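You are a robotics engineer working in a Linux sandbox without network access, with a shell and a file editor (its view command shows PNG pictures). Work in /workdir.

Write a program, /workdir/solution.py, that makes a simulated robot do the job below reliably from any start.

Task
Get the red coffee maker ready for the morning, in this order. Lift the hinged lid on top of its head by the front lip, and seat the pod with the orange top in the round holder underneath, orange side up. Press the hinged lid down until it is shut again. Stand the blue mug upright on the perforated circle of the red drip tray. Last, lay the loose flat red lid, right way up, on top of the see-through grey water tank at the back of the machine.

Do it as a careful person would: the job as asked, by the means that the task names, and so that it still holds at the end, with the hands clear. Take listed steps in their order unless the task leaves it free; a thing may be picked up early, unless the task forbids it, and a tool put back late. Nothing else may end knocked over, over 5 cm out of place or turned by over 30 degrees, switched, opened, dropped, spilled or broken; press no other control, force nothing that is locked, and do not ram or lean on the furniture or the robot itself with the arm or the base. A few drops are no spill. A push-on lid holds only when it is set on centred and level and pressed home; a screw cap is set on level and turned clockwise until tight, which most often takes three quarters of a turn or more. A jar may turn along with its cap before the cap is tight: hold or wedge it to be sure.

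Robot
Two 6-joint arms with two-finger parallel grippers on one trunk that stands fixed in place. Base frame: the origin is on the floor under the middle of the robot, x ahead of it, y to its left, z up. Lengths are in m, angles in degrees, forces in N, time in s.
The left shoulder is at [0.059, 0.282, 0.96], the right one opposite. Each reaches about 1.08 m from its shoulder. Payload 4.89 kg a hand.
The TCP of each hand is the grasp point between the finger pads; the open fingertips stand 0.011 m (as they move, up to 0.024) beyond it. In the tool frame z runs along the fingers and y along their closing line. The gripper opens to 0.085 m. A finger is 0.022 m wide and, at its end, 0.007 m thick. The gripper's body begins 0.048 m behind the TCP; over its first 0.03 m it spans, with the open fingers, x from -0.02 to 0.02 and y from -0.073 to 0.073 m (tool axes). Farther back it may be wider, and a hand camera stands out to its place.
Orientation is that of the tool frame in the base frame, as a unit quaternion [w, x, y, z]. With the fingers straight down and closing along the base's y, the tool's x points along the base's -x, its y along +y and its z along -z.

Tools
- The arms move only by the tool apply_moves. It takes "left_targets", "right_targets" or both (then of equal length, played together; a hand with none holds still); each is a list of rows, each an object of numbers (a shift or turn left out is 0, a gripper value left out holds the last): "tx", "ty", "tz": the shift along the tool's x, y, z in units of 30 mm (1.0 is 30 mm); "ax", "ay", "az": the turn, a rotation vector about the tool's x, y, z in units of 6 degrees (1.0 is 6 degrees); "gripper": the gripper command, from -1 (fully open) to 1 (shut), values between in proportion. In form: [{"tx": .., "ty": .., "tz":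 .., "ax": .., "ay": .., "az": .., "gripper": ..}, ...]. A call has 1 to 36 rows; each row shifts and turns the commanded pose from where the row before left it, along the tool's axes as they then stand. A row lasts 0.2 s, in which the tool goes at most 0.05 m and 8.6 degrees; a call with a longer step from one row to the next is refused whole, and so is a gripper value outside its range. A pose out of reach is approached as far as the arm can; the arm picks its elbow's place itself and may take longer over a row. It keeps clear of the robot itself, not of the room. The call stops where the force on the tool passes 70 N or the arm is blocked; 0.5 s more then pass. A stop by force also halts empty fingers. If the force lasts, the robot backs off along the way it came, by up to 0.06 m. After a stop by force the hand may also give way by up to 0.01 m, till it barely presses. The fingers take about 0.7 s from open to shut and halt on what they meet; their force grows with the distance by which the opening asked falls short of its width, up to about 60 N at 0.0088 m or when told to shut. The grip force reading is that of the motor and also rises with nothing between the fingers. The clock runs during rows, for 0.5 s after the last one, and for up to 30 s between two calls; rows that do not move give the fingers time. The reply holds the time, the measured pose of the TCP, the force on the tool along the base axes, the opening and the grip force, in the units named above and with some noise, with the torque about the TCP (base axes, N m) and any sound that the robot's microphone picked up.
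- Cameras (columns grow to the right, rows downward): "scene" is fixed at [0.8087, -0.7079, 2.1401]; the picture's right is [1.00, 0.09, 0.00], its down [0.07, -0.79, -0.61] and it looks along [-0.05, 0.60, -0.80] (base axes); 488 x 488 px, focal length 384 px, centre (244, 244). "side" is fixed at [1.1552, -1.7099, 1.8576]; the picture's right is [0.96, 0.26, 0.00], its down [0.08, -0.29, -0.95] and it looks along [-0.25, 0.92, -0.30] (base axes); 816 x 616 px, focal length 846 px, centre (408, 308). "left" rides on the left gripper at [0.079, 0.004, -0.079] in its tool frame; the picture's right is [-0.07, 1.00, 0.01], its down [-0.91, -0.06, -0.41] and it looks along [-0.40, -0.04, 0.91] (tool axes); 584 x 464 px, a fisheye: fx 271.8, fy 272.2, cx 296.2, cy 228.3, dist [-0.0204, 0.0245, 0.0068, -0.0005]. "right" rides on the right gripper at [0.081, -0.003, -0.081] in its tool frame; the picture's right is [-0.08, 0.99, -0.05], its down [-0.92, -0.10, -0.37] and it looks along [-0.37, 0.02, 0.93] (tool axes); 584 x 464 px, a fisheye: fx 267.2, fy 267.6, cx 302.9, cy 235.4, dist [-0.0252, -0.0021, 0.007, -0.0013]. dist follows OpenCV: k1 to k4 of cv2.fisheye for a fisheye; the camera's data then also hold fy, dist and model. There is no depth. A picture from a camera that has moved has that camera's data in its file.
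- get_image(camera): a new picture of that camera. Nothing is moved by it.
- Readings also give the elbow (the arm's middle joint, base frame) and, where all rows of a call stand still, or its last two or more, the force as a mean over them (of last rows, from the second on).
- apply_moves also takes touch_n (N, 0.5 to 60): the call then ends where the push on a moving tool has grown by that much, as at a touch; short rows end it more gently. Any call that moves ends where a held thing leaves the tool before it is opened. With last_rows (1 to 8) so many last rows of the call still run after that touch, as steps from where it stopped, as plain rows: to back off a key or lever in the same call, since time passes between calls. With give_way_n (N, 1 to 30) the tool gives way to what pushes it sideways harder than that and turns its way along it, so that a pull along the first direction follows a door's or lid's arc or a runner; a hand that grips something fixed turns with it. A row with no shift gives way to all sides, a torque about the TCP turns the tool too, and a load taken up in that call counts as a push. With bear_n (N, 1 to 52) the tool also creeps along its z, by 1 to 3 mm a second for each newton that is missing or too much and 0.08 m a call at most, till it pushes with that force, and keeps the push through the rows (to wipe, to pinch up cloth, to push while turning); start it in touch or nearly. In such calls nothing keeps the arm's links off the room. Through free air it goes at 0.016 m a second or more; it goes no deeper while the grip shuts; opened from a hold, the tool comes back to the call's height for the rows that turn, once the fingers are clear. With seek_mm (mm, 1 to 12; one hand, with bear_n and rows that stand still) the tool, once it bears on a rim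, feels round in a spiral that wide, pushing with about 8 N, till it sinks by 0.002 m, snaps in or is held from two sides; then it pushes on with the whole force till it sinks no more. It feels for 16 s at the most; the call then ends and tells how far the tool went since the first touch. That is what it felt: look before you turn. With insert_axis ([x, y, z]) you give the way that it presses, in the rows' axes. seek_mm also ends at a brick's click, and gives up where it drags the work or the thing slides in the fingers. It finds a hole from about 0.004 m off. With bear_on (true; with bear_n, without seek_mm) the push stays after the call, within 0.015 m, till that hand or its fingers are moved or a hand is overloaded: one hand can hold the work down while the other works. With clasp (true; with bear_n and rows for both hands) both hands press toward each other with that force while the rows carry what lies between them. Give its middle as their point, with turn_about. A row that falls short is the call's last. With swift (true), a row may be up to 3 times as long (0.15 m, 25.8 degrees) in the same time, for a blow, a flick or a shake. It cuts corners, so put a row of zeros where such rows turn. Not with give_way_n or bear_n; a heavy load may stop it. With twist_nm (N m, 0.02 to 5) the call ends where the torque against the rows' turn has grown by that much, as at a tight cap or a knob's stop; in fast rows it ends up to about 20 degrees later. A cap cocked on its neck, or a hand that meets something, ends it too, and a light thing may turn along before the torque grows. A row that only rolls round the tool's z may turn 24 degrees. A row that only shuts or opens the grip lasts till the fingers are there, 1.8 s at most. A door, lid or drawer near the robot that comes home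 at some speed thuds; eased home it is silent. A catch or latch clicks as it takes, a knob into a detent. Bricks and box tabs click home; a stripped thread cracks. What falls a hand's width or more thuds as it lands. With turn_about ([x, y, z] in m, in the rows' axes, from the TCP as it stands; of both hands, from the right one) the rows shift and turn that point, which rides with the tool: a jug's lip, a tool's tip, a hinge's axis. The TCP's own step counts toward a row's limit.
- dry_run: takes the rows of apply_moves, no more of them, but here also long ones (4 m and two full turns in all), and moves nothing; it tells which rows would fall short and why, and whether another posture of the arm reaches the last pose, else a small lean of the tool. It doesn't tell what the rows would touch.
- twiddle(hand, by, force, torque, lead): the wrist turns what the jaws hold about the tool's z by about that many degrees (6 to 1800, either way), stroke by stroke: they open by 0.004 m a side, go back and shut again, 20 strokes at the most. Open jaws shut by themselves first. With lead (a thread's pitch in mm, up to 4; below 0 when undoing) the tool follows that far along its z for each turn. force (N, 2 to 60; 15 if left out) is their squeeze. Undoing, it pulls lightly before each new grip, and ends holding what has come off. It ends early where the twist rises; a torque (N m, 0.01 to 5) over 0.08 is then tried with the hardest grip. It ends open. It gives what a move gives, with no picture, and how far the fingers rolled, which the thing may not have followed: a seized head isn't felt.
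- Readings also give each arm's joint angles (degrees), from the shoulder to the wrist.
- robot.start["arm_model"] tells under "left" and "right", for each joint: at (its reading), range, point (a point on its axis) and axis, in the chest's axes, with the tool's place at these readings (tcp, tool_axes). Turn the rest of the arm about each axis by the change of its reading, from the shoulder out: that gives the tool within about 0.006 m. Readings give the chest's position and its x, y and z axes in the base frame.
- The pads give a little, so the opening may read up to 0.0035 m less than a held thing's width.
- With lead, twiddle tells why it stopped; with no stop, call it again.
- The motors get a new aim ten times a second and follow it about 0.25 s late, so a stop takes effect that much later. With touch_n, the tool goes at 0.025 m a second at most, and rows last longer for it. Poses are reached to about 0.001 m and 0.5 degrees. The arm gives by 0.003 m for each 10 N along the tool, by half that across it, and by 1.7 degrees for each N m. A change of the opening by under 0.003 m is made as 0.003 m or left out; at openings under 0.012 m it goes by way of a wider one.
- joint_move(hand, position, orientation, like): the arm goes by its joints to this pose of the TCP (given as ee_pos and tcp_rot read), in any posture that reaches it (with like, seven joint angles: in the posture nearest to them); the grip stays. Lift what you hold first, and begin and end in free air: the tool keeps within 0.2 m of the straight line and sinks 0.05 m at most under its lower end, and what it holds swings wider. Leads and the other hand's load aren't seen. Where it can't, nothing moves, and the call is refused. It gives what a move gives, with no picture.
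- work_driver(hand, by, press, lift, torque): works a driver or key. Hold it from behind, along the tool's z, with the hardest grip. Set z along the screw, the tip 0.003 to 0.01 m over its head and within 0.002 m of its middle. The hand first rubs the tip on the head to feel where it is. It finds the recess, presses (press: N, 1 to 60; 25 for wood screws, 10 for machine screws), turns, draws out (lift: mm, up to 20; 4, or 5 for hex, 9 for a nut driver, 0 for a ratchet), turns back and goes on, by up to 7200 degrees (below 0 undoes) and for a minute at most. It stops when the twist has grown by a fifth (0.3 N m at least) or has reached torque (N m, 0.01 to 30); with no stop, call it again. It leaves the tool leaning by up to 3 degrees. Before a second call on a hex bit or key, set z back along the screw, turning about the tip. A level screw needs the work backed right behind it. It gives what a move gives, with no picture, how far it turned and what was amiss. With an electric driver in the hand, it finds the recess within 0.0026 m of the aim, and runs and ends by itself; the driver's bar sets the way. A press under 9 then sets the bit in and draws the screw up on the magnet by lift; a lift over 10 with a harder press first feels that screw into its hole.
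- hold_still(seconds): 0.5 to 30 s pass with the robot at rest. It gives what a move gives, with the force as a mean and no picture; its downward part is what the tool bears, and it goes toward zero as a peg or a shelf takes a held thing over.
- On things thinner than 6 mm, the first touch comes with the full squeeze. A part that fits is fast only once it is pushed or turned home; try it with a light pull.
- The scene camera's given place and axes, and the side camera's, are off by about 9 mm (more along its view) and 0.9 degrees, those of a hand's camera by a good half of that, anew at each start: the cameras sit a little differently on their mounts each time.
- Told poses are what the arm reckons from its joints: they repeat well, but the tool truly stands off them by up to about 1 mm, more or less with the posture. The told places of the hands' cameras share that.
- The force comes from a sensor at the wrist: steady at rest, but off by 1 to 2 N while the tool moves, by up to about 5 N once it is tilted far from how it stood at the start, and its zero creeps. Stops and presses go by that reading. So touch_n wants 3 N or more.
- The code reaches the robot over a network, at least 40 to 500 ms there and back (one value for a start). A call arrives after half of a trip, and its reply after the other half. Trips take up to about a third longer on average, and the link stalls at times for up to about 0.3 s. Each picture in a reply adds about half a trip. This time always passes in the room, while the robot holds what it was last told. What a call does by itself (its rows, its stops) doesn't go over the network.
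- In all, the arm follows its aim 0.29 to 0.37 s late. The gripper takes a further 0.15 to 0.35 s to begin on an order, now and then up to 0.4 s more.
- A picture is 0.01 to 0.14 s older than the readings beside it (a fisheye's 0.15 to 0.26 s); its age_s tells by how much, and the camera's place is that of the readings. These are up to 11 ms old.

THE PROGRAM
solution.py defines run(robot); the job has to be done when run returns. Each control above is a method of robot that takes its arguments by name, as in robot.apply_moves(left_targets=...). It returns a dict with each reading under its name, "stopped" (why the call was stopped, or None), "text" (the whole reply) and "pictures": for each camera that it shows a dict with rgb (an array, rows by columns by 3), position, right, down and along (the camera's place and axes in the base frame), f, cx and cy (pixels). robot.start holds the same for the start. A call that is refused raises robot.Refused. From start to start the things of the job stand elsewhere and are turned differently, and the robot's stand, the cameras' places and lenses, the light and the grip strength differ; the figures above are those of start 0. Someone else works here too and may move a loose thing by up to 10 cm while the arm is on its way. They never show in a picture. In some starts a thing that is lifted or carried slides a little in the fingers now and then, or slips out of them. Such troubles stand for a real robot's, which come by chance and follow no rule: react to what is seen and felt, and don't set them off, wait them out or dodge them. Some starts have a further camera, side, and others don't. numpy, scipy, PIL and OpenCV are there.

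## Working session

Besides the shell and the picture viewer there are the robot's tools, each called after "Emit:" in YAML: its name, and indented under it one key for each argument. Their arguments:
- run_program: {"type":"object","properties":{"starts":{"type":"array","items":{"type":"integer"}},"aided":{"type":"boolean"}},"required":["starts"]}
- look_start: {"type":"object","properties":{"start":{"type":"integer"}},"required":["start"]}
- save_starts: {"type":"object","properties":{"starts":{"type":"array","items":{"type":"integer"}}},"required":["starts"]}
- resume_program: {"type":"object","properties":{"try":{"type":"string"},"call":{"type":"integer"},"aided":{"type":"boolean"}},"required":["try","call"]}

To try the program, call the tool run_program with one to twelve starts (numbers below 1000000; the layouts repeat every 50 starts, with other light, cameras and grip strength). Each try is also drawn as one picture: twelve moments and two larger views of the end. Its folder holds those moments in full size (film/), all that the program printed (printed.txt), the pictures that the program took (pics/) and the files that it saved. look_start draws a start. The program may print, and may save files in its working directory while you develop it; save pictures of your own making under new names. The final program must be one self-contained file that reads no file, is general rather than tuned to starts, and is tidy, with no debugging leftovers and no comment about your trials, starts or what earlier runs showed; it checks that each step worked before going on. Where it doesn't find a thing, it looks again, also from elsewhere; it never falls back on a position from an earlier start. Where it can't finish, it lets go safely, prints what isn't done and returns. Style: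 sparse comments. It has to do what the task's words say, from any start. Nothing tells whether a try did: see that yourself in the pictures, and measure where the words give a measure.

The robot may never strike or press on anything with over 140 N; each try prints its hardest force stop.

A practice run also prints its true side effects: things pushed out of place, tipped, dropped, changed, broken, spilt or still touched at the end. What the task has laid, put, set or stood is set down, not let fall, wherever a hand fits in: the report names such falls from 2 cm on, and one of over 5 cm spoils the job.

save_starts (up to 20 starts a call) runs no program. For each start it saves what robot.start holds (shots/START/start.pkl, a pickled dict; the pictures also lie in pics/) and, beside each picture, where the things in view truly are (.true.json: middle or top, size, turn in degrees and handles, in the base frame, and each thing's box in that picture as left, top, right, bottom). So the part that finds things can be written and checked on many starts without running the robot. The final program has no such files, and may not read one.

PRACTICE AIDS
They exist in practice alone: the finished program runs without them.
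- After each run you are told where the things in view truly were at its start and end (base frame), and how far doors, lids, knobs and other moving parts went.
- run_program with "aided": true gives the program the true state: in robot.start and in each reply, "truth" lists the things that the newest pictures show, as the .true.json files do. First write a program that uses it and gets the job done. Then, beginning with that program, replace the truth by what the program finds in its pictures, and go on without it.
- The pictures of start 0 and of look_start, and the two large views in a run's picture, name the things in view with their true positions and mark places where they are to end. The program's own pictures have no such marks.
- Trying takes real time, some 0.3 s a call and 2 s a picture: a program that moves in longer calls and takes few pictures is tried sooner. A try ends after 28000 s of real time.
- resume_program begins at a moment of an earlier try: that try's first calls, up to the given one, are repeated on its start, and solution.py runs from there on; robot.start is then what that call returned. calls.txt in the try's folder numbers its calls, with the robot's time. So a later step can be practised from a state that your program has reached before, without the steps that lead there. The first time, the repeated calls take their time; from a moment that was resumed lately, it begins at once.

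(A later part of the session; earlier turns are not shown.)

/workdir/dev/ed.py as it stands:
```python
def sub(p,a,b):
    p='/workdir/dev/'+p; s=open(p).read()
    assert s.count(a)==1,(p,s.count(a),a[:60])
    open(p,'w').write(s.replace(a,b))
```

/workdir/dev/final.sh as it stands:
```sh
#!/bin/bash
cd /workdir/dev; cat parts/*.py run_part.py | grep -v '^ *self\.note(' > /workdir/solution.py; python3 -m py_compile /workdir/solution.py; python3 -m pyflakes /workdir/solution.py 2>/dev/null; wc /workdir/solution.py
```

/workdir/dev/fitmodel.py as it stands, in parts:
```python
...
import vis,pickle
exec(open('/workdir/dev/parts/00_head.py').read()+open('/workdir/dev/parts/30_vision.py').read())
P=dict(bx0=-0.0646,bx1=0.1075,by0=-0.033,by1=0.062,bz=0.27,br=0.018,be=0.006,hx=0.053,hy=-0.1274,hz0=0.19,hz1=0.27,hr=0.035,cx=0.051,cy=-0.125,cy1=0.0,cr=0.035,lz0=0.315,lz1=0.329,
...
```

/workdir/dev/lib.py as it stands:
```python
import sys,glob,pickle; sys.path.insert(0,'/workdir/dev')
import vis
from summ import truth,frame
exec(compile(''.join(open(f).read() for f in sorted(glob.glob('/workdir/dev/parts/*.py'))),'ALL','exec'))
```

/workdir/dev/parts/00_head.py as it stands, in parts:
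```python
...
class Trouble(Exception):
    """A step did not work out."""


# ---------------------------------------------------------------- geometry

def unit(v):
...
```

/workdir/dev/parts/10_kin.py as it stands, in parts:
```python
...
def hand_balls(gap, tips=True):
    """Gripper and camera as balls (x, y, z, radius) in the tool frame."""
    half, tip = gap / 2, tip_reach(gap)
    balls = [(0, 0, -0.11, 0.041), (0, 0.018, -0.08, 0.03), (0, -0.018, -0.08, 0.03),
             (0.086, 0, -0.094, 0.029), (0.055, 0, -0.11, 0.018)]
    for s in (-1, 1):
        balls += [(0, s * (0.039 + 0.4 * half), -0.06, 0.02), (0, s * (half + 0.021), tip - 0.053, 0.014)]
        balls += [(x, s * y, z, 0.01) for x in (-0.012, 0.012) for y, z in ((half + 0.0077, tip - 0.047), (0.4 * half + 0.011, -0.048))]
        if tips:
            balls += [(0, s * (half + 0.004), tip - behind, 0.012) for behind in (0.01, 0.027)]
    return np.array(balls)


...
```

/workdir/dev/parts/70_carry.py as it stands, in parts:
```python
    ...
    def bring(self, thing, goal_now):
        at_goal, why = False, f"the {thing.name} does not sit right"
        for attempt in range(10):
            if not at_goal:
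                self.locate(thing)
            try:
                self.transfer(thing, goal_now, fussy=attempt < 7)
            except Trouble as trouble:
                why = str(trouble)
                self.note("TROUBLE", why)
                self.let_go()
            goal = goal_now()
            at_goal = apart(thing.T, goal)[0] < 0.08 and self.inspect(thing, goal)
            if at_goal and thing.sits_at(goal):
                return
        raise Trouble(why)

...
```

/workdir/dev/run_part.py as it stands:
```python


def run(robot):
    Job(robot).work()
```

```bash
cd /workdir/dev; python3 brief.py 044
```

```text
125: S0.60[-0.3 -0.3 0.6] |pod 2.7 L 35.0 [41 p15] TROUBLE the fingers did not get round the pod |pod 2.7 L 35.0 I0.84[-0.7 -1.2 -1.1] 1.2/0 P3.3 |mug 2.7 R 55.0 I0.60[0.4 0.3 2.3] 0.1/0 |lid 4.8 L 24.0 I0.91[-0.2 -0.6 0.7] 0.3/0 [174 p68] FINAL lid 0.3 mug 2.5/0 tank 1.4/0 yaw 0.2
126: S0.59[0.3 -0.3 0.4] |pod 3.4 L 45.0 [38 p14] TROUBLE the pod is no longer where it was |pod 4.1 L 45.0 I0.94[-3.6 -0.2 0.] 0.3/0 P17.8 |mug 1.7 R via 20.0 |mug 1.0 R 55.0 I0.63[0. 1.8 0.1] 0.2/0 |lid 0.6 R via 12.0 |lid 1.6 L 43.0 I0.90[0.2 0.1 2.] 0.5/0 [211 p82] FINAL lid 0.3 mug 4.5/0 tank 2.2/0 yaw -0.1
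127: S0.63[0.1 -1.6 0.1] |pod 2.1 L 25.0 I0.90[-0.8 -1.9 -0.7] 1.2/0 P10.5 |mug 1.2 R 55.0 I0.61[0.3 0.9 0.5] 0.1/0 |lid 5.4 L 43.0 slid3 I0.91[-0.1 -0.4 1.6] 0.7/0 [160 p62] FINAL lid 0.3 mug 2.7/0 tank 1.0/0 yaw 0.2
128: S0.59[-1.1 -1.1 0.6] |pod 2.8 L 35.0 [38 p14] TROUBLE the pod is no longer where it was |pod 2.7 L 35.0 I0.91[-1.5 2.5 -0.6] 0.1/0 P11. |mug 1.9 R via 20.0 slid5 |mug 0.8 R 55.0 I0.63[-0.2 1.5 0.9] 0.2/0 |lid 0.8 R via 0.0 |lid 1.5 L 37.0 I0.88[3. 1.9 0.6] 0.4/0 [214 p82] FINAL lid 0.3 mug 2.5/0 tank 3.2/0 yaw 0.0
129: S0.61[0. -0.4 0.] |pod 3.1 L 45.0 I0.80[2.3 -2. 0.9] 5.4/0 P7.1 |mug 2.0 L 55.0 I0.69[1.2 -0.3 -1.] 0.3/0 |lid 1.3 R via 12.0 |lid 1.9 L 43.0 I0.79[-1.3 -2.8 0.8] 0.6/0 [188 p73] FINAL lid 0.3 mug 2.7/0 tank 3.2/0 yaw 0.0
130: S0.60[-0.3 0.2 -0.] |pod 2.8 L 35.0 I0.80[-0.6 -2.6 -0.6] 0.1/0 P3.8 |mug 1.8 R 45.0 I0.57[-0.3 -1. 4.3] 0.6/0 |lid 0.3 R via 0.0 |lid 1.3 L 33.0 I0.88[-1.3 -2.2 1.9] 0.3/0 [177 p69] FINAL lid 0.3 mug 3.1/0 tank 3.6/0 yaw -0.1
131: S0.52[-0.2 -0.4 1.8] |pod 4.0 L 45.0 I0.79[-0.7 1.2 -0.4] 2.1/0 P0.1 |mug 3.9 R 42.0 I0.60[0.7 -1. 2.7] 0.7/0 |lid 1.8 R via 0.0 |lid 1.6 L 40.0 [146 p56] TROUBLE the fingers did not get round the tank lid |lid 1.7 L 40.0 I0.87[-0.4 -0.1 1.7] 0.5/0 [187 p73] FINAL lid 0.3 mug 3.8/0 tank 0.0/0 yaw 0.3
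132: S0.61[-0.7 -1.3 -0.9] |pod 2.2 L 35.0 [41 p15] TROUBLE the fingers did not get round the pod |pod 2.1 L 35.0 I0.74[-0.2 -1.5 -0.9] 1.8/0 P4.6 |mug 1.1 R 55.0 I0.57[1.1 0.4 2.8] 0.3/0 |lid 3.0 R via 12.0 |lid 1.4 L 33.0 I0.89[0.4 0.7 1.2] 0.3/0 [181 p70] FINAL lid 0.2 mug 2.8/0 tank 0.0/0 yaw 0.2
133: S0.65[-0.2 -0.1 0.8] |pod 0.7 R via 15.0 |pod 2.9 L 35.0 I0.88[-1.4 -0.5 -0.5] 0.6/0 P17.3 |mug 1.6 L 45.0 I0.63[0.3 1. 4.8] 0.4/0 |lid 0.9 R via 12.0 |lid 1.6 L 40.0 I0.91[-0.6 -0.1 1.] 0.4/0 [199 p74] FINAL lid 0.3 mug 4.8/0 tank 0.0/0 yaw -0.2
134: S0.65[0.4 -0.7 0.1] |pod 0.8 R via 15.0 |pod 6.4 L 55.0 I0.80[-0.9 -0.5 -0.6] 2.8/0 P23.2 |mug 1.4 R via 20.0 |mug 0.9 R 55.0 I0.60[0.3 0.7 2.] 0.4/0 |lid 0.9 R via 12.0 |lid 3.0 L 57.0 slid4 [206 p80] PUT DOWN |lid 3.4 L 57.0 I0.96[0.2 -0.3 1.4] 0.5/0 [246 p95] FINAL lid 0.2 mug 4.1/0 tank 1.0/0 yaw 0.3
135: S0.60[0.7 -1.1 0.1] |pod 2.9 L 35.0 I0.85[-2.3 -1.9 -0.9] 1.1/0 P9.7 |mug 1.1 R 55.0 I0.55[-0.1 -0.8 1.4] 0.4/0 |lid 0.6 R via 0.0 |lid 1.5 L 37.0 I0.90[0.7 -0.5 0.8] 1.0/0 [175 p67] FINAL lid 0.2 mug 3.5/0 tank 1.0/0 yaw -0.1
136: S0.63[0.1 -0.3 1.2] |pod 2.1 L 25.0 I0.91[0.3 0.8 -0.9] 0.7/0 P14.6 |mug 1.1 R 55.0 I0.57[0. -0.2 0.2] 0.2/0 |lid 0.6 R via 0.0 |lid 1.1 L 24.0 I0.92[-2.7 1.7 1.2] 0.3/0 [187 p67] FINAL lid 0.2 mug 2.1/0 tank 1.4/0 yaw -1.1
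```

```bash
cd /workdir/dev; for r in 125 131 132; do grep -B4 -A1 "did not get round" ../runs/044_start$r/log.txt | cut -c1-130; done; python3 -c "
import numpy as np; print(np.__version__, np.linalg.LinAlgError.__mro__)"; sed -n 1,94p parts/10_kin.py
```

```text
[38 p14 104s] hover fit 1.00/86 [0.0015 2.2848]
[38 p14 104s] pick pod err [-0.7 -0.   1.4] yaw 0.0 lean 0.0/0
[39 p14 109s] down [-0.7 -1.9 -1.4] [0.0007 0.3112]
[40 p15 109s] hover fit 0.00/0 [0. 0.]
[41 p15 111s] TROUBLE the fingers did not get round the pod
[45 p17 121s] located fit 1.00/47 pod err [-1.7 -0.6  1.4] yaw 0.0 lean 0.0/0
[143 p55 319s] hover fit 1.00/126 [0.001 0.559]
[143 p55 319s] pick tank lid err [ 0.1 -0.3  2. ] yaw -0.3 lean 0.0/0
[144 p55 323s] down [-3.1 -3.8 -3.6] [0.0007 0.1666]
[145 p56 323s] hover fit 0.00/0 [0. 0.]
[146 p56 326s] TROUBLE the fingers did not get round the tank lid
[150 p58 335s] located fit 0.89/107 tank lid err [-1.9 -0.7  2. ] yaw 0.4 lean 0.0/0
[38 p14 110s] hover fit 1.00/70 [0.0017 0.1256]
[38 p14 110s] pick pod err [-0.8  0.   0.5] yaw 0.0 lean 0.0/0
[39 p14 115s] down [ 0. -0.3 0.7] [0.0001 0.3185]
[40 p15 115s] hover fit 0.00/0 [0. 0.]
[41 p15 118s] TROUBLE the fingers did not get round the pod
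[45 p17 129s] located fit 1.00/35 pod err [-0.1 -2.   0.5] yaw 0.0 lean 0.0/0
2.3.5 (<class 'numpy.linalg.LinAlgError'>, <class 'ValueError'>, <class 'Exception'>, <class 'BaseException'>, <class 'object'>)

# ---------------------------------------------------------------- arm model and free space

class Kinematics:
    """One arm; the left is worked out as the mirror image of the right."""

    def __init__(self, side, start):
        model = start["arm_model"][side]
        point = np.array(model["point"])
        across = np.array(model["axis"][1])
        flat = point - np.outer(point @ across, across)
        self.base = np.array(start["chest position"]) + point[0]
        self.mirror = np.array([1.0, -1.0 if side == "left" else 1.0, 1.0])
        self.upper = np.linalg.norm(flat[3] - flat[1])
        self.fore = np.linalg.norm(flat[4] - flat[3])
        self.wrist = abs((point[6] - point[5]) @ model["axis"][5])
        self.offset = abs((point[5] - point[0]) @ across)
        self.tool = abs((model["tcp"] - point[5]) @ model["axis"][6])
        self.low, self.high = np.delete(np.array(model["range"]), 2, 0).T + [[4.0], [-4.0]]
        self.low[2] = self.low[4] = 14.0  # away from the stretched elbow and the wrist's singularity
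        self.high[4] = 144.0  # beyond this the hand meets its own wrist

    def chain(self, q):
        q = np.radians(np.atleast_2d(q))[:, :, None]
        out = np.hstack([np.cos(q[:, 0]), np.sin(q[:, 0]), 0 * q[:, 0]])
        across = np.cross(UP, out)

        def pointing(angle):
            return out * np.sin(angle) + UP * np.cos(angle)

        elbow = self.upper * pointing(q[:, 1])
        wrist = elbow + self.fore * pointing(q[:, 1] + q[:, 2])
        link = pointing(q[:, 1] + q[:, 2] - q[:, 3] + np.pi / 2)
        hub = wrist + self.offset * across + self.wrist * link
        z = np.cross(across, link) * np.sin(q[:, 4]) + across * np.cos(q[:, 4])
        x = -link * np.cos(q[:, 5]) - np.cross(z, link) * np.sin(q[:, 5])
        m = self.mirror
        T = np.tile(np.eye(4), (len(q), 1, 1))
        T[:, :3] = np.stack([x * m, np.cross(z * m, x * m), z * m, (hub + self.tool * z) * m + self.base], -1)
        return T, across * m, link * m, elbow * m + self.base, wrist * m + self.base, hub * m + self.base

    def forward(self, q):
        return self.chain(q)[0]

    def solve(self, poses):
        """Joint angles in the start's posture, NaN where a pose is out of reach."""
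        T = np.asarray(poses).reshape(-1, 4, 4)
        x, z = T[:, :3, 0] * self.mirror, T[:, :3, 2] * self.mirror
        hub = (T[:, :3, 3] - self.base) * self.mirror - self.tool * z
        with np.errstate(invalid="ignore", divide="ignore"):
            q0 = np.arctan2(hub[:, 1], hub[:, 0]) - np.arcsin(self.offset / np.hypot(hub[:, 0], hub[:, 1]))
            out = np.stack([np.cos(q0), np.sin(q0), 0 * q0], 1)
            across = np.cross(UP, out)
            q4 = np.arccos((z * across).sum(1))
            link = unit(np.cross(z, across))
            wrist = hub - self.wrist * link
            r, h = (wrist * out).sum(1), wrist[:, 2]
            q2 = np.arccos((r * r + h * h - self.upper ** 2 - self.fore ** 2) / (2 * self.upper * self.fore))
            q1 = np.arctan2(r, h) - np.arctan2(self.fore * np.sin(q2), self.upper + self.fore * np.cos(q2))
            q3 = q1 + q2 + np.pi / 2 - np.arctan2((link * out).sum(1), link[:, 2])
            q5 = np.arctan2(-(x * np.cross(z, link)).sum(1), -(x * link).sum(1))
            q = np.degrees(np.stack([q0, q1, q2, q3, q4, q5], 1))
            q[:, 3] = (q[:, 3] - self.low[3]) % 360.0 + self.low[3]
            q[~((q >= self.low) & (q <= self.high)).all(1)] = np.nan
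        return q

    def slack(self, q):
        """Degrees to the nearest joint limit."""
        return np.minimum(q - self.low, self.high - q).min(-1)

    def balls(self, q, extra):
        """Balls that cover the arm (upper arm and forearm first) and those given in the tool frame."""
        T, across, link, elbow, wrist, hub = self.chain(q)
        z = T[:, :3, 2]
        parts = [(self.base + 0.158 * across, 0.06)]
        parts += [(self.base + (elbow - self.base) * t + 0.138 * across, 0.066) for t in (0.3, 0.55, 0.8, 1.0)]
        parts += [(elbow + 0.03 * across, 0.068)]
        parts += [(elbow + (wrist - elbow) * t, 0.048) for t in (0.2, 0.36, 0.52, 0.68, 0.84)]
        parts += [(wrist + t * across, 0.052) for t in (-0.015, 0.06, self.offset)]
        parts += [(hub - t * link, 0.052) for t in (0.125, 0.05)]
        parts += [(hub + t * z, r) for t, r in ((-0.025, 0.052), (0.02, 0.048), (0.06, 0.046), (0.1, 0.044))]
        centres = np.concatenate([np.stack([c for c, _ in parts], 1),
                                  extra[:, :3] @ T[:, :3, :3].transpose(0, 2, 1) + T[:, None, :3, 3]], 1)
        return centres, np.concatenate([[r for _, r in parts], extra[:, 3]])


ARM_BALLS, WRIST_BALLS = 11, 20


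def tip_reach(gap):
    """How far the fingertips stand beyond the TCP."""
    return np.sqrt(0.0572 ** 2 - (gap / 2 - 0.0052) ** 2) - 0.0327
```

```bash
cd /workdir/dev; cat > e1.py <<'E'
from ed import sub
sub('parts/00_head.py','''    """A step did not work out."""
''','''    """A step did not work out."""


MISHAPS = (Trouble, ValueError, IndexError, cv2.error)
''')
sub('parts/70_carry.py','''            except Trouble as trouble:
                print(f"A hand''','''            except MISHAPS as trouble:
                print(f"A hand''')
sub('parts/70_carry.py','''            except Trouble as trouble:
                print(f"Could not''','''            except MISHAPS as trouble:
                print(f"Could not''')
sub('parts/10_kin.py','''        balls += [(x, s * y, z, 0.01) for x in (-0.012, 0.012) for y, z in ((half + 0.0077, tip - 0.047), (0.4 * half + 0.011, -0.048))]
''','''        for x in (-0.012, 0.012):
            balls += [(x, s * (half + 0.0077), tip - 0.047, 0.01), (x, s * (0.4 * half + 0.011), -0.048, 0.01)]
''')
E
python3 e1.py; ./final.sh; grep -n "#" ../solution.py | cut -c1-170; awk 'length>130' ../solution.py | wc -l; grep -n "open(\|pickle\|truth\|note" ../solution.py
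```

```text
 1950 11670 97569 /workdir/solution.py
28:# ---------------------------------------------------------------- geometry
100:# ---------------------------------------------------------------- arm model and free space
118:        self.low[2] = self.low[4] = 14.0  # away from the stretched elbow and the wrist's singularity
119:        self.high[4] = 144.0  # beyond this the hand meets its own wrist
287:# ---------------------------------------------------------------- moving an arm
395:# ---------------------------------------------------------------- pictures and outlines
558:        # The edge lies where the pixel is half the inner colour, half the outer.
714:# ---------------------------------------------------------------- the machine and the loose things
726:    RECESS = np.array([-0.028, -0.102, 0.3068])  # under the lip, where the head is solid below
783:        # Its surroundings, with room to spare: paper roll, counter, wall, wall cupboard, tap, crockery.
823:        self.held = self.first_hold = None  # poses in the tool frame
994:# ---------------------------------------------------------------- finding things in pictures
1207:# ---------------------------------------------------------------- the job
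1261:    # ------------------------------------------------------------ looking
1439:    # ------------------------------------------------------------ the hinged lid
1547:            if not stopped:  # the arm has given way, so its aim lies deeper than it reads
1553:    # ------------------------------------------------------------ carrying
1719:            return thing.T  # found here again since, so it only shows badly from this side
0
```

Emit:
run_program:
  starts: [1037,1038,1039,1040,1041,1042,1043,1044,1045,1046,1047,1048]

```text
start 1037: the program ran to its end; ended at 436 s after 206 calls; force stops 0; side effects: none; picture: runs/045_start1037/film.png
truly, at the start (base frame, m): coffee maker lid middle [0.836, 0.145, 1.298], turned to -0.0 degrees (shut 0.0, open 80.0); mild coffee pod middle [0.689, -0.085, 0.995], turned -50.0 degrees; mug middle [0.609, -0.234, 1.021], turned -100.0 degrees; drip tray top [0.816, 0.108, 1.011], turned -42.0 degrees; water tank lid middle [0.822, -0.181, 0.984], turned -139.0 degrees; coffee maker water tank middle [0.935, 0.278, 1.139], turned 151.0 degrees; pod coffee maker middle [0.888, 0.194, 1.123], turned -29.0 degrees; coffee maker drip tray middle [0.829, 0.093, 0.992], turned -42.0 degrees; eight ounce brew button middle [0.917, 0.129, 1.138], slid to -0.0 (shut 0.0, open 0.002)
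truly, at the end (base frame, m): coffee maker lid middle [0.836, 0.145, 1.299], turned to 0.3 degrees (shut 0.0, open 80.0); mild coffee pod middle [0.826, 0.13, 1.257], turned -20.0 degrees; pod holder top [0.827, 0.13, 1.234], turned -29.0 degrees; mug middle [0.816, 0.088, 1.061], turned -94.0 degrees; drip tray top [0.816, 0.108, 1.011], turned -42.0 degrees; water tank lid middle [0.935, 0.277, 1.254], turned -28.0 degrees; coffee maker water tank middle [0.935, 0.278, 1.139], turned 151.0 degrees
truly, parts that move: coffee maker lid turns from 0 (shut) to 80 (open) degrees: -0 at the start, -0 to 76.8 on the way, 0.3 at the end; eight ounce brew button slides from 0 (shut) to 2 (open) mm: -0 at the start, -0 to -0 on the way, -0 at the end; six ounce brew button slides from 0 (shut) to 2 (open) mm: -0 at the start, -0 to -0 on the way, -0 at the end; coffee maker power button slides from 0 (shut) to 2 (open) mm: -0 at the start, -0 to -0 on the way, -0 at the end; tap lever turns from 0 (shut) to 55 (open) degrees: 0 at the start, 0 to 0 on the way, 0 at the end; tap spout turns from 0 (shut) to -60 (open) degrees: 0 at the start, 0 to 0 on the way, 0 at the end
The coffee maker is ready.

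start 1038: the program ran to its end; ended at 333 s after 155 calls; force stops 0; side effects: none; picture: runs/045_start1038/film.png
truly, at the start (base frame, m): coffee maker lid middle [0.844, 0.172, 1.105], turned to -0.0 degrees (shut 0.0, open 80.0); mild coffee pod middle [0.669, -0.029, 0.831], turned 150.0 degrees; mug middle [0.679, -0.288, 0.853], turned 49.0 degrees; drip tray top [0.815, 0.124, 0.841], turned -20.0 degrees; water tank lid middle [0.867, -0.116, 0.821], turned 100.0 degrees; coffee maker water tank middle [0.931, 0.293, 0.961], turned 152.0 degrees
truly, at the end (base frame, m): coffee maker lid middle [0.844, 0.171, 1.105], turned to 0.2 degrees (shut 0.0, open 80.0); mild coffee pod middle [0.836, 0.155, 1.067], turned 152.0 degrees; pod holder top [0.837, 0.157, 1.046], turned -28.0 degrees; mug middle [0.817, 0.109, 0.884], turned -82.0 degrees; drip tray top [0.815, 0.124, 0.841], turned -20.0 degrees; water tank lid middle [0.93, 0.293, 1.064], turned 153.0 degrees; coffee maker water tank middle [0.931, 0.293, 0.961], turned 152.0 degrees
truly, parts that move: coffee maker lid turns from 0 (shut) to 80 (open) degrees: -0 at the start, -0 to 76.9 on the way, 0.2 at the end; eight ounce brew button slides from 0 (shut) to 2 (open) mm: -0 at the start, -0 to -0 on the way, -0 at the end; six ounce brew button slides from 0 (shut) to 2 (open) mm: -0 at the start, -0 to -0 on the way, -0 at the end; coffee maker power button slides from 0 (shut) to 2 (open) mm: -0 at the start, -0 to -0 on the way, -0 at the end; tap lever turns from 0 (shut) to 55 (open) degrees: 0 at the start, 0 to 0 on the way, 0 at the end; tap spout turns from 0 (shut) to -60 (open) degrees: 0 at the start, 0 to 0 on the way, 0 at the end; drying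 rack link turns from 0 (shut) to 85 (open) degrees: 0 at the start, 0 to 0 on the way, 0 at the end; drying rack link turns from 0 (shut) to 85 (open) degrees: 0 at the start, 0 to 0 on the way, 0 at the end
The coffee maker is ready.

start 1039: the program ran to its end; ended at 403 s after 182 calls; force stops 0; side effects: none; picture: runs/045_start1039/film.png
truly, at the start (base frame, m): coffee maker lid middle [0.843, 0.26, 1.274], turned to -0.0 degrees (shut 0.0, open 80.0); mild coffee pod middle [0.709, -0.006, 0.967], turned 29.0 degrees; mug middle [0.732, -0.416, 0.993], turned 71.0 degrees; drip tray top [0.807, 0.205, 0.979], turned -8.0 degrees; water tank lid middle [0.889, -0.053, 0.955], turned -134.0 degrees; coffee maker water tank middle [0.928, 0.404, 1.113], turned 157.0 degrees
truly, at the end (base frame, m): coffee maker lid middle [0.843, 0.26, 1.274], turned to 0.3 degrees (shut 0.0, open 80.0); mild coffee pod middle [0.834, 0.242, 1.232], turned 36.0 degrees; pod holder top [0.836, 0.243, 1.209], turned -23.0 degrees; mug middle [0.808, 0.186, 1.029], turned -87.0 degrees; drip tray top [0.807, 0.205, 0.979], turned -8.0 degrees; water tank lid middle [0.928, 0.404, 1.229], turned -23.0 degrees; coffee maker water tank middle [0.928, 0.404, 1.113], turned 157.0 degrees
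truly, parts that move: coffee maker lid turns from 0 (shut) to 80 (open) degrees: -0 at the start, -0 to 76.4 on the way, 0.3 at the end; eight ounce brew button slides from 0 (shut) to 2 (open) mm: -0 at the start, -0 to -0 on the way, -0 at the end; six ounce brew button slides from 0 (shut) to 2 (open) mm: -0 at the start, -0 to -0 on the way, -0 at the end; coffee maker power button slides from 0 (shut) to 2 (open) mm: -0 at the start, -0 to -0 on the way, -0 at the end; tap lever turns from 0 (shut) to 55 (open) degrees: 0 at the start, 0 to 0 on the way, 0 at the end; tap spout turns from 0 (shut) to -60 (open) degrees: 0 at the start, 0 to 0 on the way, 0 at the end; drying rack link turns from 0 (shut) to 85 (open) degrees: -0 at the start, -0 to -0 on the way, -0 at the end; drying rack link turns from 0 (shut) to 85 (open) degrees: -0 at the start, -0 to -0 on the way, -0 at the end
The coffee maker is ready.

start 1040: the program ran to its end; ended at 721 s after 397 calls; force stops 0; side effects: none; picture: runs/045_start1040/film.png
truly, at the start (base frame, m): coffee maker lid middle [0.805, 0.348, 1.189], turned to -0.0 degrees (shut 0.0, open 80.0); mild coffee pod middle [0.7, 0.068, 0.892], turned 129.0 degrees; pod holder top [0.799, 0.331, 1.126], turned -19.0 degrees; mug middle [0.751, -0.362, 0.915], turned 61.0 degrees; drip tray top [0.794, 0.31, 0.903], turned -28.0 degrees; water tank lid middle [0.891, 0.011, 0.881], turned -114.0 degrees; coffee maker water tank middle [0.876, 0.493, 1.033], turned 161.0 degrees
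truly, at the end (base frame, m): coffee maker lid middle [0.805, 0.348, 1.189], turned to 0.2 degrees (shut 0.0, open 80.0); mild coffee pod middle [0.8, 0.33, 1.148], turned 78.0 degrees; pod holder top [0.799, 0.331, 1.126], turned -19.0 degrees; mug middle [0.779, 0.317, 0.949], turned 156.0 degrees; drip tray top [0.794, 0.31, 0.903], turned -28.0 degrees; water tank lid middle [0.877, 0.493, 1.145], turned -18.0 degrees; coffee maker water tank middle [0.876, 0.493, 1.033], turned 161.0 degrees
truly, parts that move: coffee maker lid turns from 0 (shut) to 80 (open) degrees: -0 at the start, -0 to 76.7 on the way, 0.2 at the end; eight ounce brew button slides from 0 (shut) to 2 (open) mm: -0 at the start, -0 to -0 on the way, -0 at the end; six ounce brew button slides from 0 (shut) to 2 (open) mm: -0 at the start, -0 to -0 on the way, -0 at the end; coffee maker power button slides from 0 (shut) to 2 (open) mm: -0 at the start, -0 to -0 on the way, -0 at the end; tap lever turns from 0 (shut) to 55 (open) degrees: 0 at the start, 0 to 0 on the way, 0 at the end; tap spout turns from 0 (shut) to -60 (open) degrees: 0 at the start, 0 to 0 on the way, 0 at the end; drying rack link turns from 0 (shut) to 85 (open) degrees: -0 at the start, -0 to -0 on the way, -0 at the end; drying rack link turns from 0 (shut) to 85 (open) degrees: -0 at the start, -0 to -0 on the way, -0 at the end
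The coffee maker is ready.

start 1041: the program ran to its end; ended at 409 s after 210 calls; force stops 0; side effects: none; picture: runs/045_start1041/film.png
truly, at the start (base frame, m): coffee maker lid middle [0.831, 0.264, 1.319], turned to -0.0 degrees (shut 0.0, open 80.0); mild coffee pod middle [0.684, -0.056, 1.022], turned 74.0 degrees; mug middle [0.762, -0.326, 1.051], turned -166.0 degrees; drip tray top [0.812, 0.209, 1.037], turned -21.0 degrees; water tank lid middle [0.867, -0.075, 1.01], turned 118.0 degrees; coffee maker water tank middle [0.905, 0.408, 1.163], turned 161.0 degrees; pod coffee maker middle [0.873, 0.32, 1.147], turned -19.0 degrees; coffee maker drip tray middle [0.83, 0.199, 1.018], turned -21.0 degrees; eight ounce brew button middle [0.912, 0.262, 1.161], slid to -0.0 (shut 0.0, open 0.002); six ounce brew button middle [0.912, 0.262, 1.128], slid to -0.0 (shut 0.0, open 0.002); coffee maker power button middle [0.912, 0.262, 1.091], slid to -0.0 (shut 0.0, open 0.002)
truly, at the end (base frame, m): coffee maker lid middle [0.831, 0.264, 1.319], turned to 0.3 degrees (shut 0.0, open 80.0); mild coffee pod middle [0.823, 0.247, 1.278], turned 93.0 degrees; pod holder top [0.825, 0.247, 1.256], turned -19.0 degrees; mug middle [0.808, 0.193, 1.09], turned -116.0 degrees; drip tray top [0.812, 0.209, 1.037], turned -21.0 degrees; water tank lid middle [0.906, 0.408, 1.275], turned 161.0 degrees; coffee maker water tank middle [0.904, 0.408, 1.163], turned 161.0 degrees
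truly, parts that move: coffee maker lid turns from 0 (shut) to 80 (open) degrees: -0 at the start, -0 to 77 on the way, 0.3 at the end; eight ounce brew button slides from 0 (shut) to 2 (open) mm: -0 at the start, -0 to -0 on the way, -0 at the end; six ounce brew button slides from 0 (shut) to 2 (open) mm: -0 at the start, -0 to -0 on the way, -0 at the end; coffee maker power button slides from 0 (shut) to 2 (open) mm: -0 at the start, -0 to -0 on the way, -0 at the end; tap lever turns from 0 (shut) to 55 (open) degrees: 0 at the start, 0 to 0 on the way, 0 at the end; tap spout turns from 0 (shut) to -60 (open) degrees: 0 at the start, 0 to 0 on the way, 0 at the end
The coffee maker is ready.

start 1042: the program ran to its end; ended at 436 s after 207 calls; force stops 0; side effects: none; picture: runs/045_start1042/film.png
truly, at the start (base frame, m): coffee maker lid middle [0.81, 0.235, 1.364], turned to -0.0 degrees (shut 0.0, open 80.0); mild coffee pod middle [0.693, -0.055, 1.057], turned -112.0 degrees; mug middle [0.742, -0.347, 1.088], turned 59.0 degrees; drip tray top [0.791, 0.197, 1.073], turned -39.0 degrees; water tank lid middle [0.869, -0.128, 1.046], turned 44.0 degrees; coffee maker water tank middle [0.893, 0.381, 1.203], turned 158.0 degrees; pod coffee maker middle [0.857, 0.291, 1.186], turned -22.0 degrees; coffee maker drip tray middle [0.806, 0.181, 1.054], turned -39.0 degrees; eight ounce brew button middle [0.894, 0.23, 1.201], slid to -0.0 (shut 0.0, open 0.002); six ounce brew button middle [0.894, 0.23, 1.167], slid to -0.0 (shut 0.0, open 0.002); coffee maker power button middle [0.894, 0.23, 1.128], slid to -0.0 (shut 0.0, open 0.002)
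truly, at the end (base frame, m): coffee maker lid middle [0.81, 0.235, 1.364], turned to 0.3 degrees (shut 0.0, open 80.0); mild coffee pod middle [0.802, 0.217, 1.322], turned -102.0 degrees; pod holder top [0.803, 0.219, 1.299], turned -22.0 degrees; mug middle [0.777, 0.209, 1.127], turned 144.0 degrees; drip tray top [0.791, 0.197, 1.073], turned -39.0 degrees; water tank lid middle [0.894, 0.381, 1.318], turned 159.0 degrees; coffee maker water tank middle [0.893, 0.381, 1.203], turned 158.0 degrees
truly, parts that move: coffee maker lid turns from 0 (shut) to 80 (open) degrees: -0 at the start, -0 to 76.3 on the way, 0.3 at the end; eight ounce brew button slides from 0 (shut) to 2 (open) mm: -0 at the start, -0 to -0 on the way, -0 at the end; six ounce brew button slides from 0 (shut) to 2 (open) mm: -0 at the start, -0 to -0 on the way, -0 at the end; coffee maker power button slides from 0 (shut) to 2 (open) mm: -0 at the start, -0 to -0 on the way, -0 at the end; tap lever turns from 0 (shut) to 55 (open) degrees: 0 at the start, 0 to 0 on the way, 0 at the end; tap spout turns from 0 (shut) to -60 (open) degrees: 0 at the start, 0 to 0 on the way, 0 at the end; drying rack link turns from 0 (shut) to 85 (open) degrees: -0 at the start, -0 to -0 on the way, -0 at the end; drying rack link turns from 0 (shut) to 85 (open) degrees: -0 at the start, -0 to -0 on the way, -0 at the end
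The coffee maker is ready.

start 1043: the program ran to its end; ended at 373 s after 201 calls; force stops 0; side effects: none; picture: runs/045_start1043/film.png
truly, at the start (base frame, m): coffee maker lid middle [0.835, 0.234, 1.381], turned to -0.0 degrees (shut 0.0, open 80.0); mild coffee pod middle [0.74, -0.05, 1.077], turned -161.0 degrees; mug middle [0.652, -0.196, 1.108], turned -126.0 degrees; drip tray top [0.808, 0.184, 1.093], turned -30.0 degrees; water tank lid middle [0.887, -0.129, 1.066], turned -103.0 degrees; coffee maker water tank middle [0.917, 0.379, 1.222], turned 158.0 degrees; coffee maker drip tray middle [0.826, 0.171, 1.074], turned -30.0 degrees; pod coffee maker middle [0.881, 0.29, 1.205], turned -22.0 degrees; eight ounce brew button middle [0.918, 0.229, 1.22], slid to -0.0 (shut 0.0, open 0.002); six ounce brew button middle [0.918, 0.229, 1.186], slid to -0.0 (shut 0.0, open 0.002); coffee maker power button middle [0.918, 0.229, 1.148], slid to -0.0 (shut 0.0, open 0.002)
truly, at the end (base frame, m): coffee maker lid middle [0.835, 0.234, 1.381], turned to 0.3 degrees (shut 0.0, open 80.0); mild coffee pod middle [0.829, 0.217, 1.339], turned -104.0 degrees; pod holder top [0.829, 0.217, 1.317], turned -22.0 degrees; mug middle [0.804, 0.167, 1.149], turned -117.0 degrees; drip tray top [0.808, 0.184, 1.093], turned -30.0 degrees; water tank lid middle [0.918, 0.377, 1.336], turned -22.0 degrees; coffee maker water tank middle [0.917, 0.378, 1.222], turned 159.0 degrees
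truly, parts that move: coffee maker lid turns from 0 (shut) to 80 (open) degrees: -0 at the start, -0 to 76.4 on the way, 0.3 at the end; eight ounce brew button slides from 0 (shut) to 2 (open) mm: -0 at the start, -0 to -0 on the way, -0 at the end; six ounce brew button slides from 0 (shut) to 2 (open) mm: -0 at the start, -0 to -0 on the way, -0 at the end; coffee maker power button slides from 0 (shut) to 2 (open) mm: -0 at the start, -0 to -0 on the way, -0 at the end; tap lever turns from 0 (shut) to 55 (open) degrees: 0 at the start, 0 to 0 on the way, 0 at the end; tap spout turns from 0 (shut) to -60 (open) degrees: 0 at the start, 0 to 0 on the way, 0 at the end; drying rack link turns from 0 (shut) to 85 (open) degrees: -0 at the start, -0 to -0 on the way, -0 at the end; drying rack link turns from 0 (shut) to 85 (open) degrees: -0 at the start, -0 to -0 on the way, -0 at the end
The coffee maker is ready.

start 1044: the program ran to its end; ended at 382 s after 186 calls; force stops 0; side effects: none; picture: runs/045_start1044/film.png
truly, at the start (base frame, m): coffee maker lid middle [0.847, 0.229, 1.349], turned to -0.0 degrees (shut 0.0, open 80.0); mild coffee pod middle [0.679, -0.089, 1.044], turned -173.0 degrees; mug middle [0.626, -0.228, 1.074], turned 149.0 degrees; drip tray top [0.823, 0.186, 1.059], turned -31.0 degrees; water tank lid middle [0.872, -0.127, 1.032], turned -115.0 degrees; coffee maker water tank middle [0.943, 0.361, 1.189], turned 152.0 degrees; pod coffee maker middle [0.898, 0.279, 1.172], turned -28.0 degrees; coffee maker drip tray middle [0.84, 0.173, 1.04], turned -31.0 degrees; eight ounce brew button middle [0.929, 0.215, 1.187], slid to -0.0 (shut 0.0, open 0.002); six ounce brew button middle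 [0.929, 0.215, 1.153], slid to -0.0 (shut 0.0, open 0.002); coffee maker power button middle [0.929, 0.215, 1.114], slid to -0.0 (shut 0.0, open 0.002)
truly, at the end (base frame, m): coffee maker lid middle [0.847, 0.228, 1.349], turned to 0.3 degrees (shut 0.0, open 80.0); mild coffee pod middle [0.837, 0.211, 1.307], turned -162.0 degrees; pod holder top [0.838, 0.213, 1.284], turned -28.0 degrees; mug middle [0.808, 0.182, 1.114], turned -173.0 degrees; drip tray top [0.823, 0.186, 1.059], turned -31.0 degrees; water tank lid middle [0.945, 0.361, 1.304], turned -28.0 degrees; coffee maker water tank middle [0.944, 0.361, 1.189], turned 152.0 degrees
truly, parts that move: coffee maker lid turns from 0 (shut) to 80 (open) degrees: -0 at the start, -0 to 76.6 on the way, 0.3 at the end; eight ounce brew button slides from 0 (shut) to 2 (open) mm: -0 at the start, -0 to -0 on the way, -0 at the end; six ounce brew button slides from 0 (shut) to 2 (open) mm: -0 at the start, -0 to -0 on the way, -0 at the end; coffee maker power button slides from 0 (shut) to 2 (open) mm: -0 at the start, -0 to -0 on the way, -0 at the end; tap lever turns from 0 (shut) to 55 (open) degrees: 0 at the start, 0 to 0 on the way, 0 at the end; tap spout turns from 0 (shut) to -60 (open) degrees: 0 at the start, 0 to 0 on the way, 0 at the end; drying rack link turns from 0 (shut) to 85 (open) degrees: 0 at the start, 0 to 0 on the way, 0 at the end; drying rack link turns from 0 (shut) to 85 (open) degrees: 0 at the start, 0 to 0 on the way, 0 at the end
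The coffee maker is ready.

start 1045: the program ran to its end; ended at 531 s after 272 calls; force stops 0; side effects: none; picture: runs/045_start1045/film.png
truly, at the start (base frame, m): coffee maker lid middle [0.832, 0.176, 1.194], turned to -0.0 degrees (shut 0.0, open 80.0); mild coffee pod middle [0.713, -0.113, 0.902], turned 178.0 degrees; pod holder top [0.825, 0.16, 1.132], turned -24.0 degrees; mug middle [0.615, -0.266, 0.926], turned 128.0 degrees; drip tray top [0.807, 0.114, 0.913], turned -8.0 degrees; water tank lid middle [0.866, -0.153, 0.891], turned 100.0 degrees; coffee maker water tank middle [0.916, 0.312, 1.041], turned 156.0 degrees
truly, at the end (base frame, m): coffee maker lid middle [0.832, 0.176, 1.195], turned to 0.3 degrees (shut 0.0, open 80.0); mild coffee pod middle [0.824, 0.161, 1.154], turned -130.0 degrees; pod holder top [0.825, 0.16, 1.132], turned -24.0 degrees; mug middle [0.794, 0.125, 0.96], turned 141.0 degrees; drip tray top [0.807, 0.114, 0.913], turned -8.0 degrees; water tank lid middle [0.916, 0.312, 1.151], turned 156.0 degrees; coffee maker water tank middle [0.916, 0.312, 1.041], turned 156.0 degrees
truly, parts that move: coffee maker lid turns from 0 (shut) to 80 (open) degrees: -0 at the start, -0 to 76.5 on the way, 0.3 at the end; eight ounce brew button slides from 0 (shut) to 2 (open) mm: -0 at the start, -0 to -0 on the way, -0 at the end; six ounce brew button slides from 0 (shut) to 2 (open) mm: -0 at the start, -0 to -0 on the way, -0 at the end; coffee maker power button slides from 0 (shut) to 2 (open) mm: -0 at the start, -0 to -0 on the way, -0 at the end; tap lever turns from 0 (shut) to 55 (open) degrees: 0 at the start, 0 to 0 on the way, 0 at the end; tap spout turns from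 0 (shut) to -60 (open) degrees: 0 at the start, 0 to 0 on the way, 0 at the end; drying rack link turns from 0 (shut) to 85 (open) degrees: -0 at the start, -0 to -0 on the way, -0 at the end; drying rack link turns from 0 (shut) to 85 (open) degrees: -0 at the start, -0 to -0 on the way, -0 at the end
The coffee maker is ready.

start 1046: the program ran to its end; ended at 354 s after 194 calls; force stops 0; side effects: none; picture: runs/045_start1046/film.png
truly, at the start (base frame, m): coffee maker lid middle [0.858, 0.156, 1.111], turned to -0.0 degrees (shut 0.0, open 80.0); mild coffee pod middle [0.703, -0.15, 0.837], turned -19.0 degrees; pod holder top [0.85, 0.142, 1.052], turned -29.0 degrees; mug middle [0.637, -0.432, 0.859], turned -56.0 degrees; drip tray top [0.83, 0.125, 0.847], turned -20.0 degrees; water tank lid middle [0.865, -0.264, 0.827], turned 114.0 degrees; coffee maker water tank middle [0.946, 0.277, 0.967], turned 151.0 degrees
truly, at the end (base frame, m): coffee maker lid middle [0.858, 0.156, 1.111], turned to 0.3 degrees (shut 0.0, open 80.0); mild coffee pod middle [0.851, 0.143, 1.073], turned -7.0 degrees; pod holder top [0.85, 0.142, 1.052], turned -29.0 degrees; mug middle [0.832, 0.111, 0.89], turned -84.0 degrees; drip tray top [0.83, 0.125, 0.847], turned -20.0 degrees; water tank lid middle [0.948, 0.275, 1.07], turned 151.0 degrees; coffee maker water tank middle [0.946, 0.276, 0.967], turned 151.0 degrees
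truly, parts that move: coffee maker lid turns from 0 (shut) to 80 (open) degrees: -0 at the start, -0 to 76.4 on the way, 0.3 at the end; eight ounce brew button slides from 0 (shut) to 2 (open) mm: -0 at the start, -0 to -0 on the way, -0 at the end; six ounce brew button slides from 0 (shut) to 2 (open) mm: -0 at the start, -0 to -0 on the way, -0 at the end; coffee maker power button slides from 0 (shut) to 2 (open) mm: -0 at the start, -0 to -0 on the way, -0 at the end; tap lever turns from 0 (shut) to 55 (open) degrees: 0 at the start, 0 to 0 on the way, 0 at the end; tap spout turns from 0 (shut) to -60 (open) degrees: 0 at the start, 0 to 0 on the way, 0 at the end; drying rack link turns from 0 (shut) to 85 (open) degrees: 0 at the start, 0 to 0 on the way, -0 at the end; drying rack link turns from 0 (shut) to 85 (open) degrees: 0 at the start, 0 to 0 on the way, 0 at the end
The coffee maker is ready.

start 1047: the program ran to its end; ended at 344 s after 176 calls; force stops 0; side effects: none; picture: runs/045_start1047/film.png
truly, at the start (base frame, m): coffee maker lid middle [0.832, 0.097, 1.305], turned to -0.0 degrees (shut 0.0, open 80.0); mild coffee pod middle [0.718, -0.163, 1.008], turned -30.0 degrees; mug middle [0.564, -0.33, 1.036], turned 110.0 degrees; drip tray top [0.803, 0.062, 1.022], turned -33.0 degrees; water tank lid middle [0.807, -0.28, 0.996], turned 170.0 degrees; coffee maker water tank middle [0.933, 0.224, 1.149], turned 149.0 degrees; pod coffee maker middle [0.885, 0.143, 1.133], turned -31.0 degrees; coffee maker drip tray middle [0.819, 0.048, 1.004], turned -33.0 degrees
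truly, at the end (base frame, m): coffee maker lid middle [0.832, 0.097, 1.306], turned to 0.3 degrees (shut 0.0, open 80.0); mild coffee pod middle [0.824, 0.082, 1.264], turned 5.0 degrees; mug middle [0.792, 0.076, 1.075], turned 135.0 degrees; drip tray top [0.803, 0.062, 1.022], turned -33.0 degrees; water tank lid middle [0.936, 0.223, 1.261], turned 149.0 degrees; coffee maker water tank middle [0.933, 0.224, 1.149], turned 149.0 degrees
truly, parts that move: coffee maker lid turns from 0 (shut) to 80 (open) degrees: -0 at the start, -0 to 76.8 on the way, 0.3 at the end; eight ounce brew button slides from 0 (shut) to 2 (open) mm: -0 at the start, -0 to -0 on the way, -0 at the end; six ounce brew button slides from 0 (shut) to 2 (open) mm: -0 at the start, -0 to -0 on the way, -0 at the end; coffee maker power button slides from 0 (shut) to 2 (open) mm: -0 at the start, -0 to -0 on the way, -0 at the end; tap lever turns from 0 (shut) to 55 (open) degrees: 0 at the start, 0 to 0 on the way, 0 at the end; tap spout turns from 0 (shut) to -60 (open) degrees: 0 at the start, 0 to 0 on the way, 0 at the end; drying rack link turns from 0 (shut) to 85 (open) degrees: -0 at the start, -0 to -0 on the way, -0 at the end
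The coffee maker is ready.

start 1048: the program ran to its end; ended at 342 s after 181 calls; force stops 0; side effects: none; picture: runs/045_start1048/film.png
truly, at the start (base frame, m): coffee maker lid middle [0.846, 0.269, 1.136], turned to -0.0 degrees (shut 0.0, open 80.0); mild coffee pod middle [0.768, 0.024, 0.862], turned -97.0 degrees; pod holder top [0.84, 0.254, 1.078], turned -21.0 degrees; mug middle [0.745, -0.409, 0.885], turned -149.0 degrees; drip tray top [0.829, 0.234, 0.872], turned -34.0 degrees; water tank lid middle [0.922, -0.031, 0.851], turned 53.0 degrees; coffee maker water tank middle [0.918, 0.4, 0.992], turned 157.0 degrees
truly, at the end (base frame, m): coffee maker lid middle [0.846, 0.269, 1.136], turned to 0.2 degrees (shut 0.0, open 80.0); mild coffee pod middle [0.839, 0.254, 1.098], turned -92.0 degrees; pod holder top [0.84, 0.254, 1.078], turned -21.0 degrees; mug middle [0.824, 0.221, 0.917], turned -117.0 degrees; drip tray top [0.829, 0.234, 0.872], turned -34.0 degrees; water tank lid middle [0.917, 0.401, 1.095], turned 158.0 degrees; coffee maker water tank middle [0.918, 0.4, 0.992], turned 157.0 degrees
truly, parts that move: coffee maker lid turns from 0 (shut) to 80 (open) degrees: -0 at the start, -0 to 76.5 on the way, 0.2 at the end; eight ounce brew button slides from 0 (shut) to 2 (open) mm: -0 at the start, -0 to -0 on the way, -0 at the end; six ounce brew button slides from 0 (shut) to 2 (open) mm: -0 at the start, -0 to -0 on the way, -0 at the end; coffee maker power button slides from 0 (shut) to 2 (open) mm: -0 at the start, -0 to -0 on the way, -0 at the end; tap lever turns from 0 (shut) to 55 (open) degrees: 0 at the start, 0 to 0 on the way, 0 at the end; tap spout turns from 0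 (shut) to -60 (open) degrees: 0 at the start, 0 to 0 on the way, 0 at the end; drying rack link turns from 0 (shut) to 85 (open) degrees: -0 at the start, -0 to -0 on the way, -0 at the end; drying rack link turns from 0 (shut) to 85 (open) degrees: -0 at the start, -0 to -0 on the way, -0 at the end
The coffee maker is ready.
```

```bash
cd /workdir; ls runs | tail -15; for d in runs/045_*; do echo "== $d"; cat $d/printed.txt | tail -8; wc -l $d/calls.txt; done
```

```text
044_start134
044_start135
044_start136
045_start1037
045_start1038
045_start1039
045_start1040
045_start1041
045_start1042
045_start1043
045_start1044
045_start1045
045_start1046
045_start1047
045_start1048
== runs/045_start1037
The coffee maker is ready.
206 runs/045_start1037/calls.txt
== runs/045_start1038
The coffee maker is ready.
155 runs/045_start1038/calls.txt
== runs/045_start1039
The coffee maker is ready.
182 runs/045_start1039/calls.txt
== runs/045_start1040
The coffee maker is ready.
397 runs/045_start1040/calls.txt
== runs/045_start1041
The coffee maker is ready.
210 runs/045_start1041/calls.txt
== runs/045_start1042
The coffee maker is ready.
207 runs/045_start1042/calls.txt
== runs/045_start1043
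The coffee maker is ready.
201 runs/045_start1043/calls.txt
== runs/045_start1044
The coffee maker is ready.
186 runs/045_start1044/calls.txt
== runs/045_start1045
The coffee maker is ready.
272 runs/045_start1045/calls.txt
== runs/045_start1046
The coffee maker is ready.
194 runs/045_start1046/calls.txt
== runs/045_start1047
The coffee maker is ready.
176 runs/045_start1047/calls.txt
== runs/045_start1048
The coffee maker is ready.
181 runs/045_start1048/calls.txt
```

```bash
cd /workdir; cat dev/final.sh; cat dev/pv.py; ls runs/045_start1040 runs/045_start1040/film; head -30 runs/045_start1040/calls.txt
```

```text
#!/bin/bash
cd /workdir/dev; cat parts/*.py run_part.py | grep -v '^ *self\.note(' > /workdir/solution.py; python3 -m py_compile /workdir/solution.py; python3 -m pyflakes /workdir/solution.py 2>/dev/null; wc /workdir/solution.py
import sys,glob,cv2
from lib import *
d=f'/workdir/runs/{sys.argv[1]}'
calls=[int(l.split()[0]) for l in open(d+'/calls.txt') if 'get_image' in l]
files=[f for f in sorted(glob.glob(d+'/pics/*.png')) if '/000_' not in f]
print(len(calls),len(files))
ims=[vis.label(cv2.resize(cv2.imread(files[calls.index(int(i))]),(500,397)),i) for i in sys.argv[2:]]
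vis.grid(ims,min(3,len(ims)) if len(ims)!=4 else 2)
runs/045_start1040:
calls.txt
film
film.png
pics
printed.txt
solution.py

runs/045_start1040/film:
00_0s.png
01_40s.png
02_84s.png
03_115s.png
04_170s.png
05_252s.png
06_315s.png
07_457s.png
08_516s.png
09_595s.png
10_669s.png
11_721s.png
1 0.1 s get_image
2 0.3 s get_image
3 1.8 s get_image
4 5.6 s apply_moves
5 8.4 s apply_moves
6 8.5 s get_image
7 13.9 s apply_moves
8 14.0 s get_image
9 21.2 s apply_moves
10 21.3 s get_image
11 25.2 s apply_moves
12 25.3 s get_image
13 32.4 s apply_moves
14 32.5 s get_image
15 40.1 s apply_moves
16 43.2 s apply_moves
17 47.6 s apply_moves
18 52.7 s apply_moves
19 57.9 s apply_moves
20 60.2 s apply_moves
21 62.2 s apply_moves
22 62.3 s get_image
23 62.5 s get_image
24 67.7 s apply_moves
25 70.6 s apply_moves
26 73.2 s apply_moves
27 77.7 s apply_moves
28 80.0 s apply_moves
29 83.7 s apply_moves
30 83.8 s get_image
```

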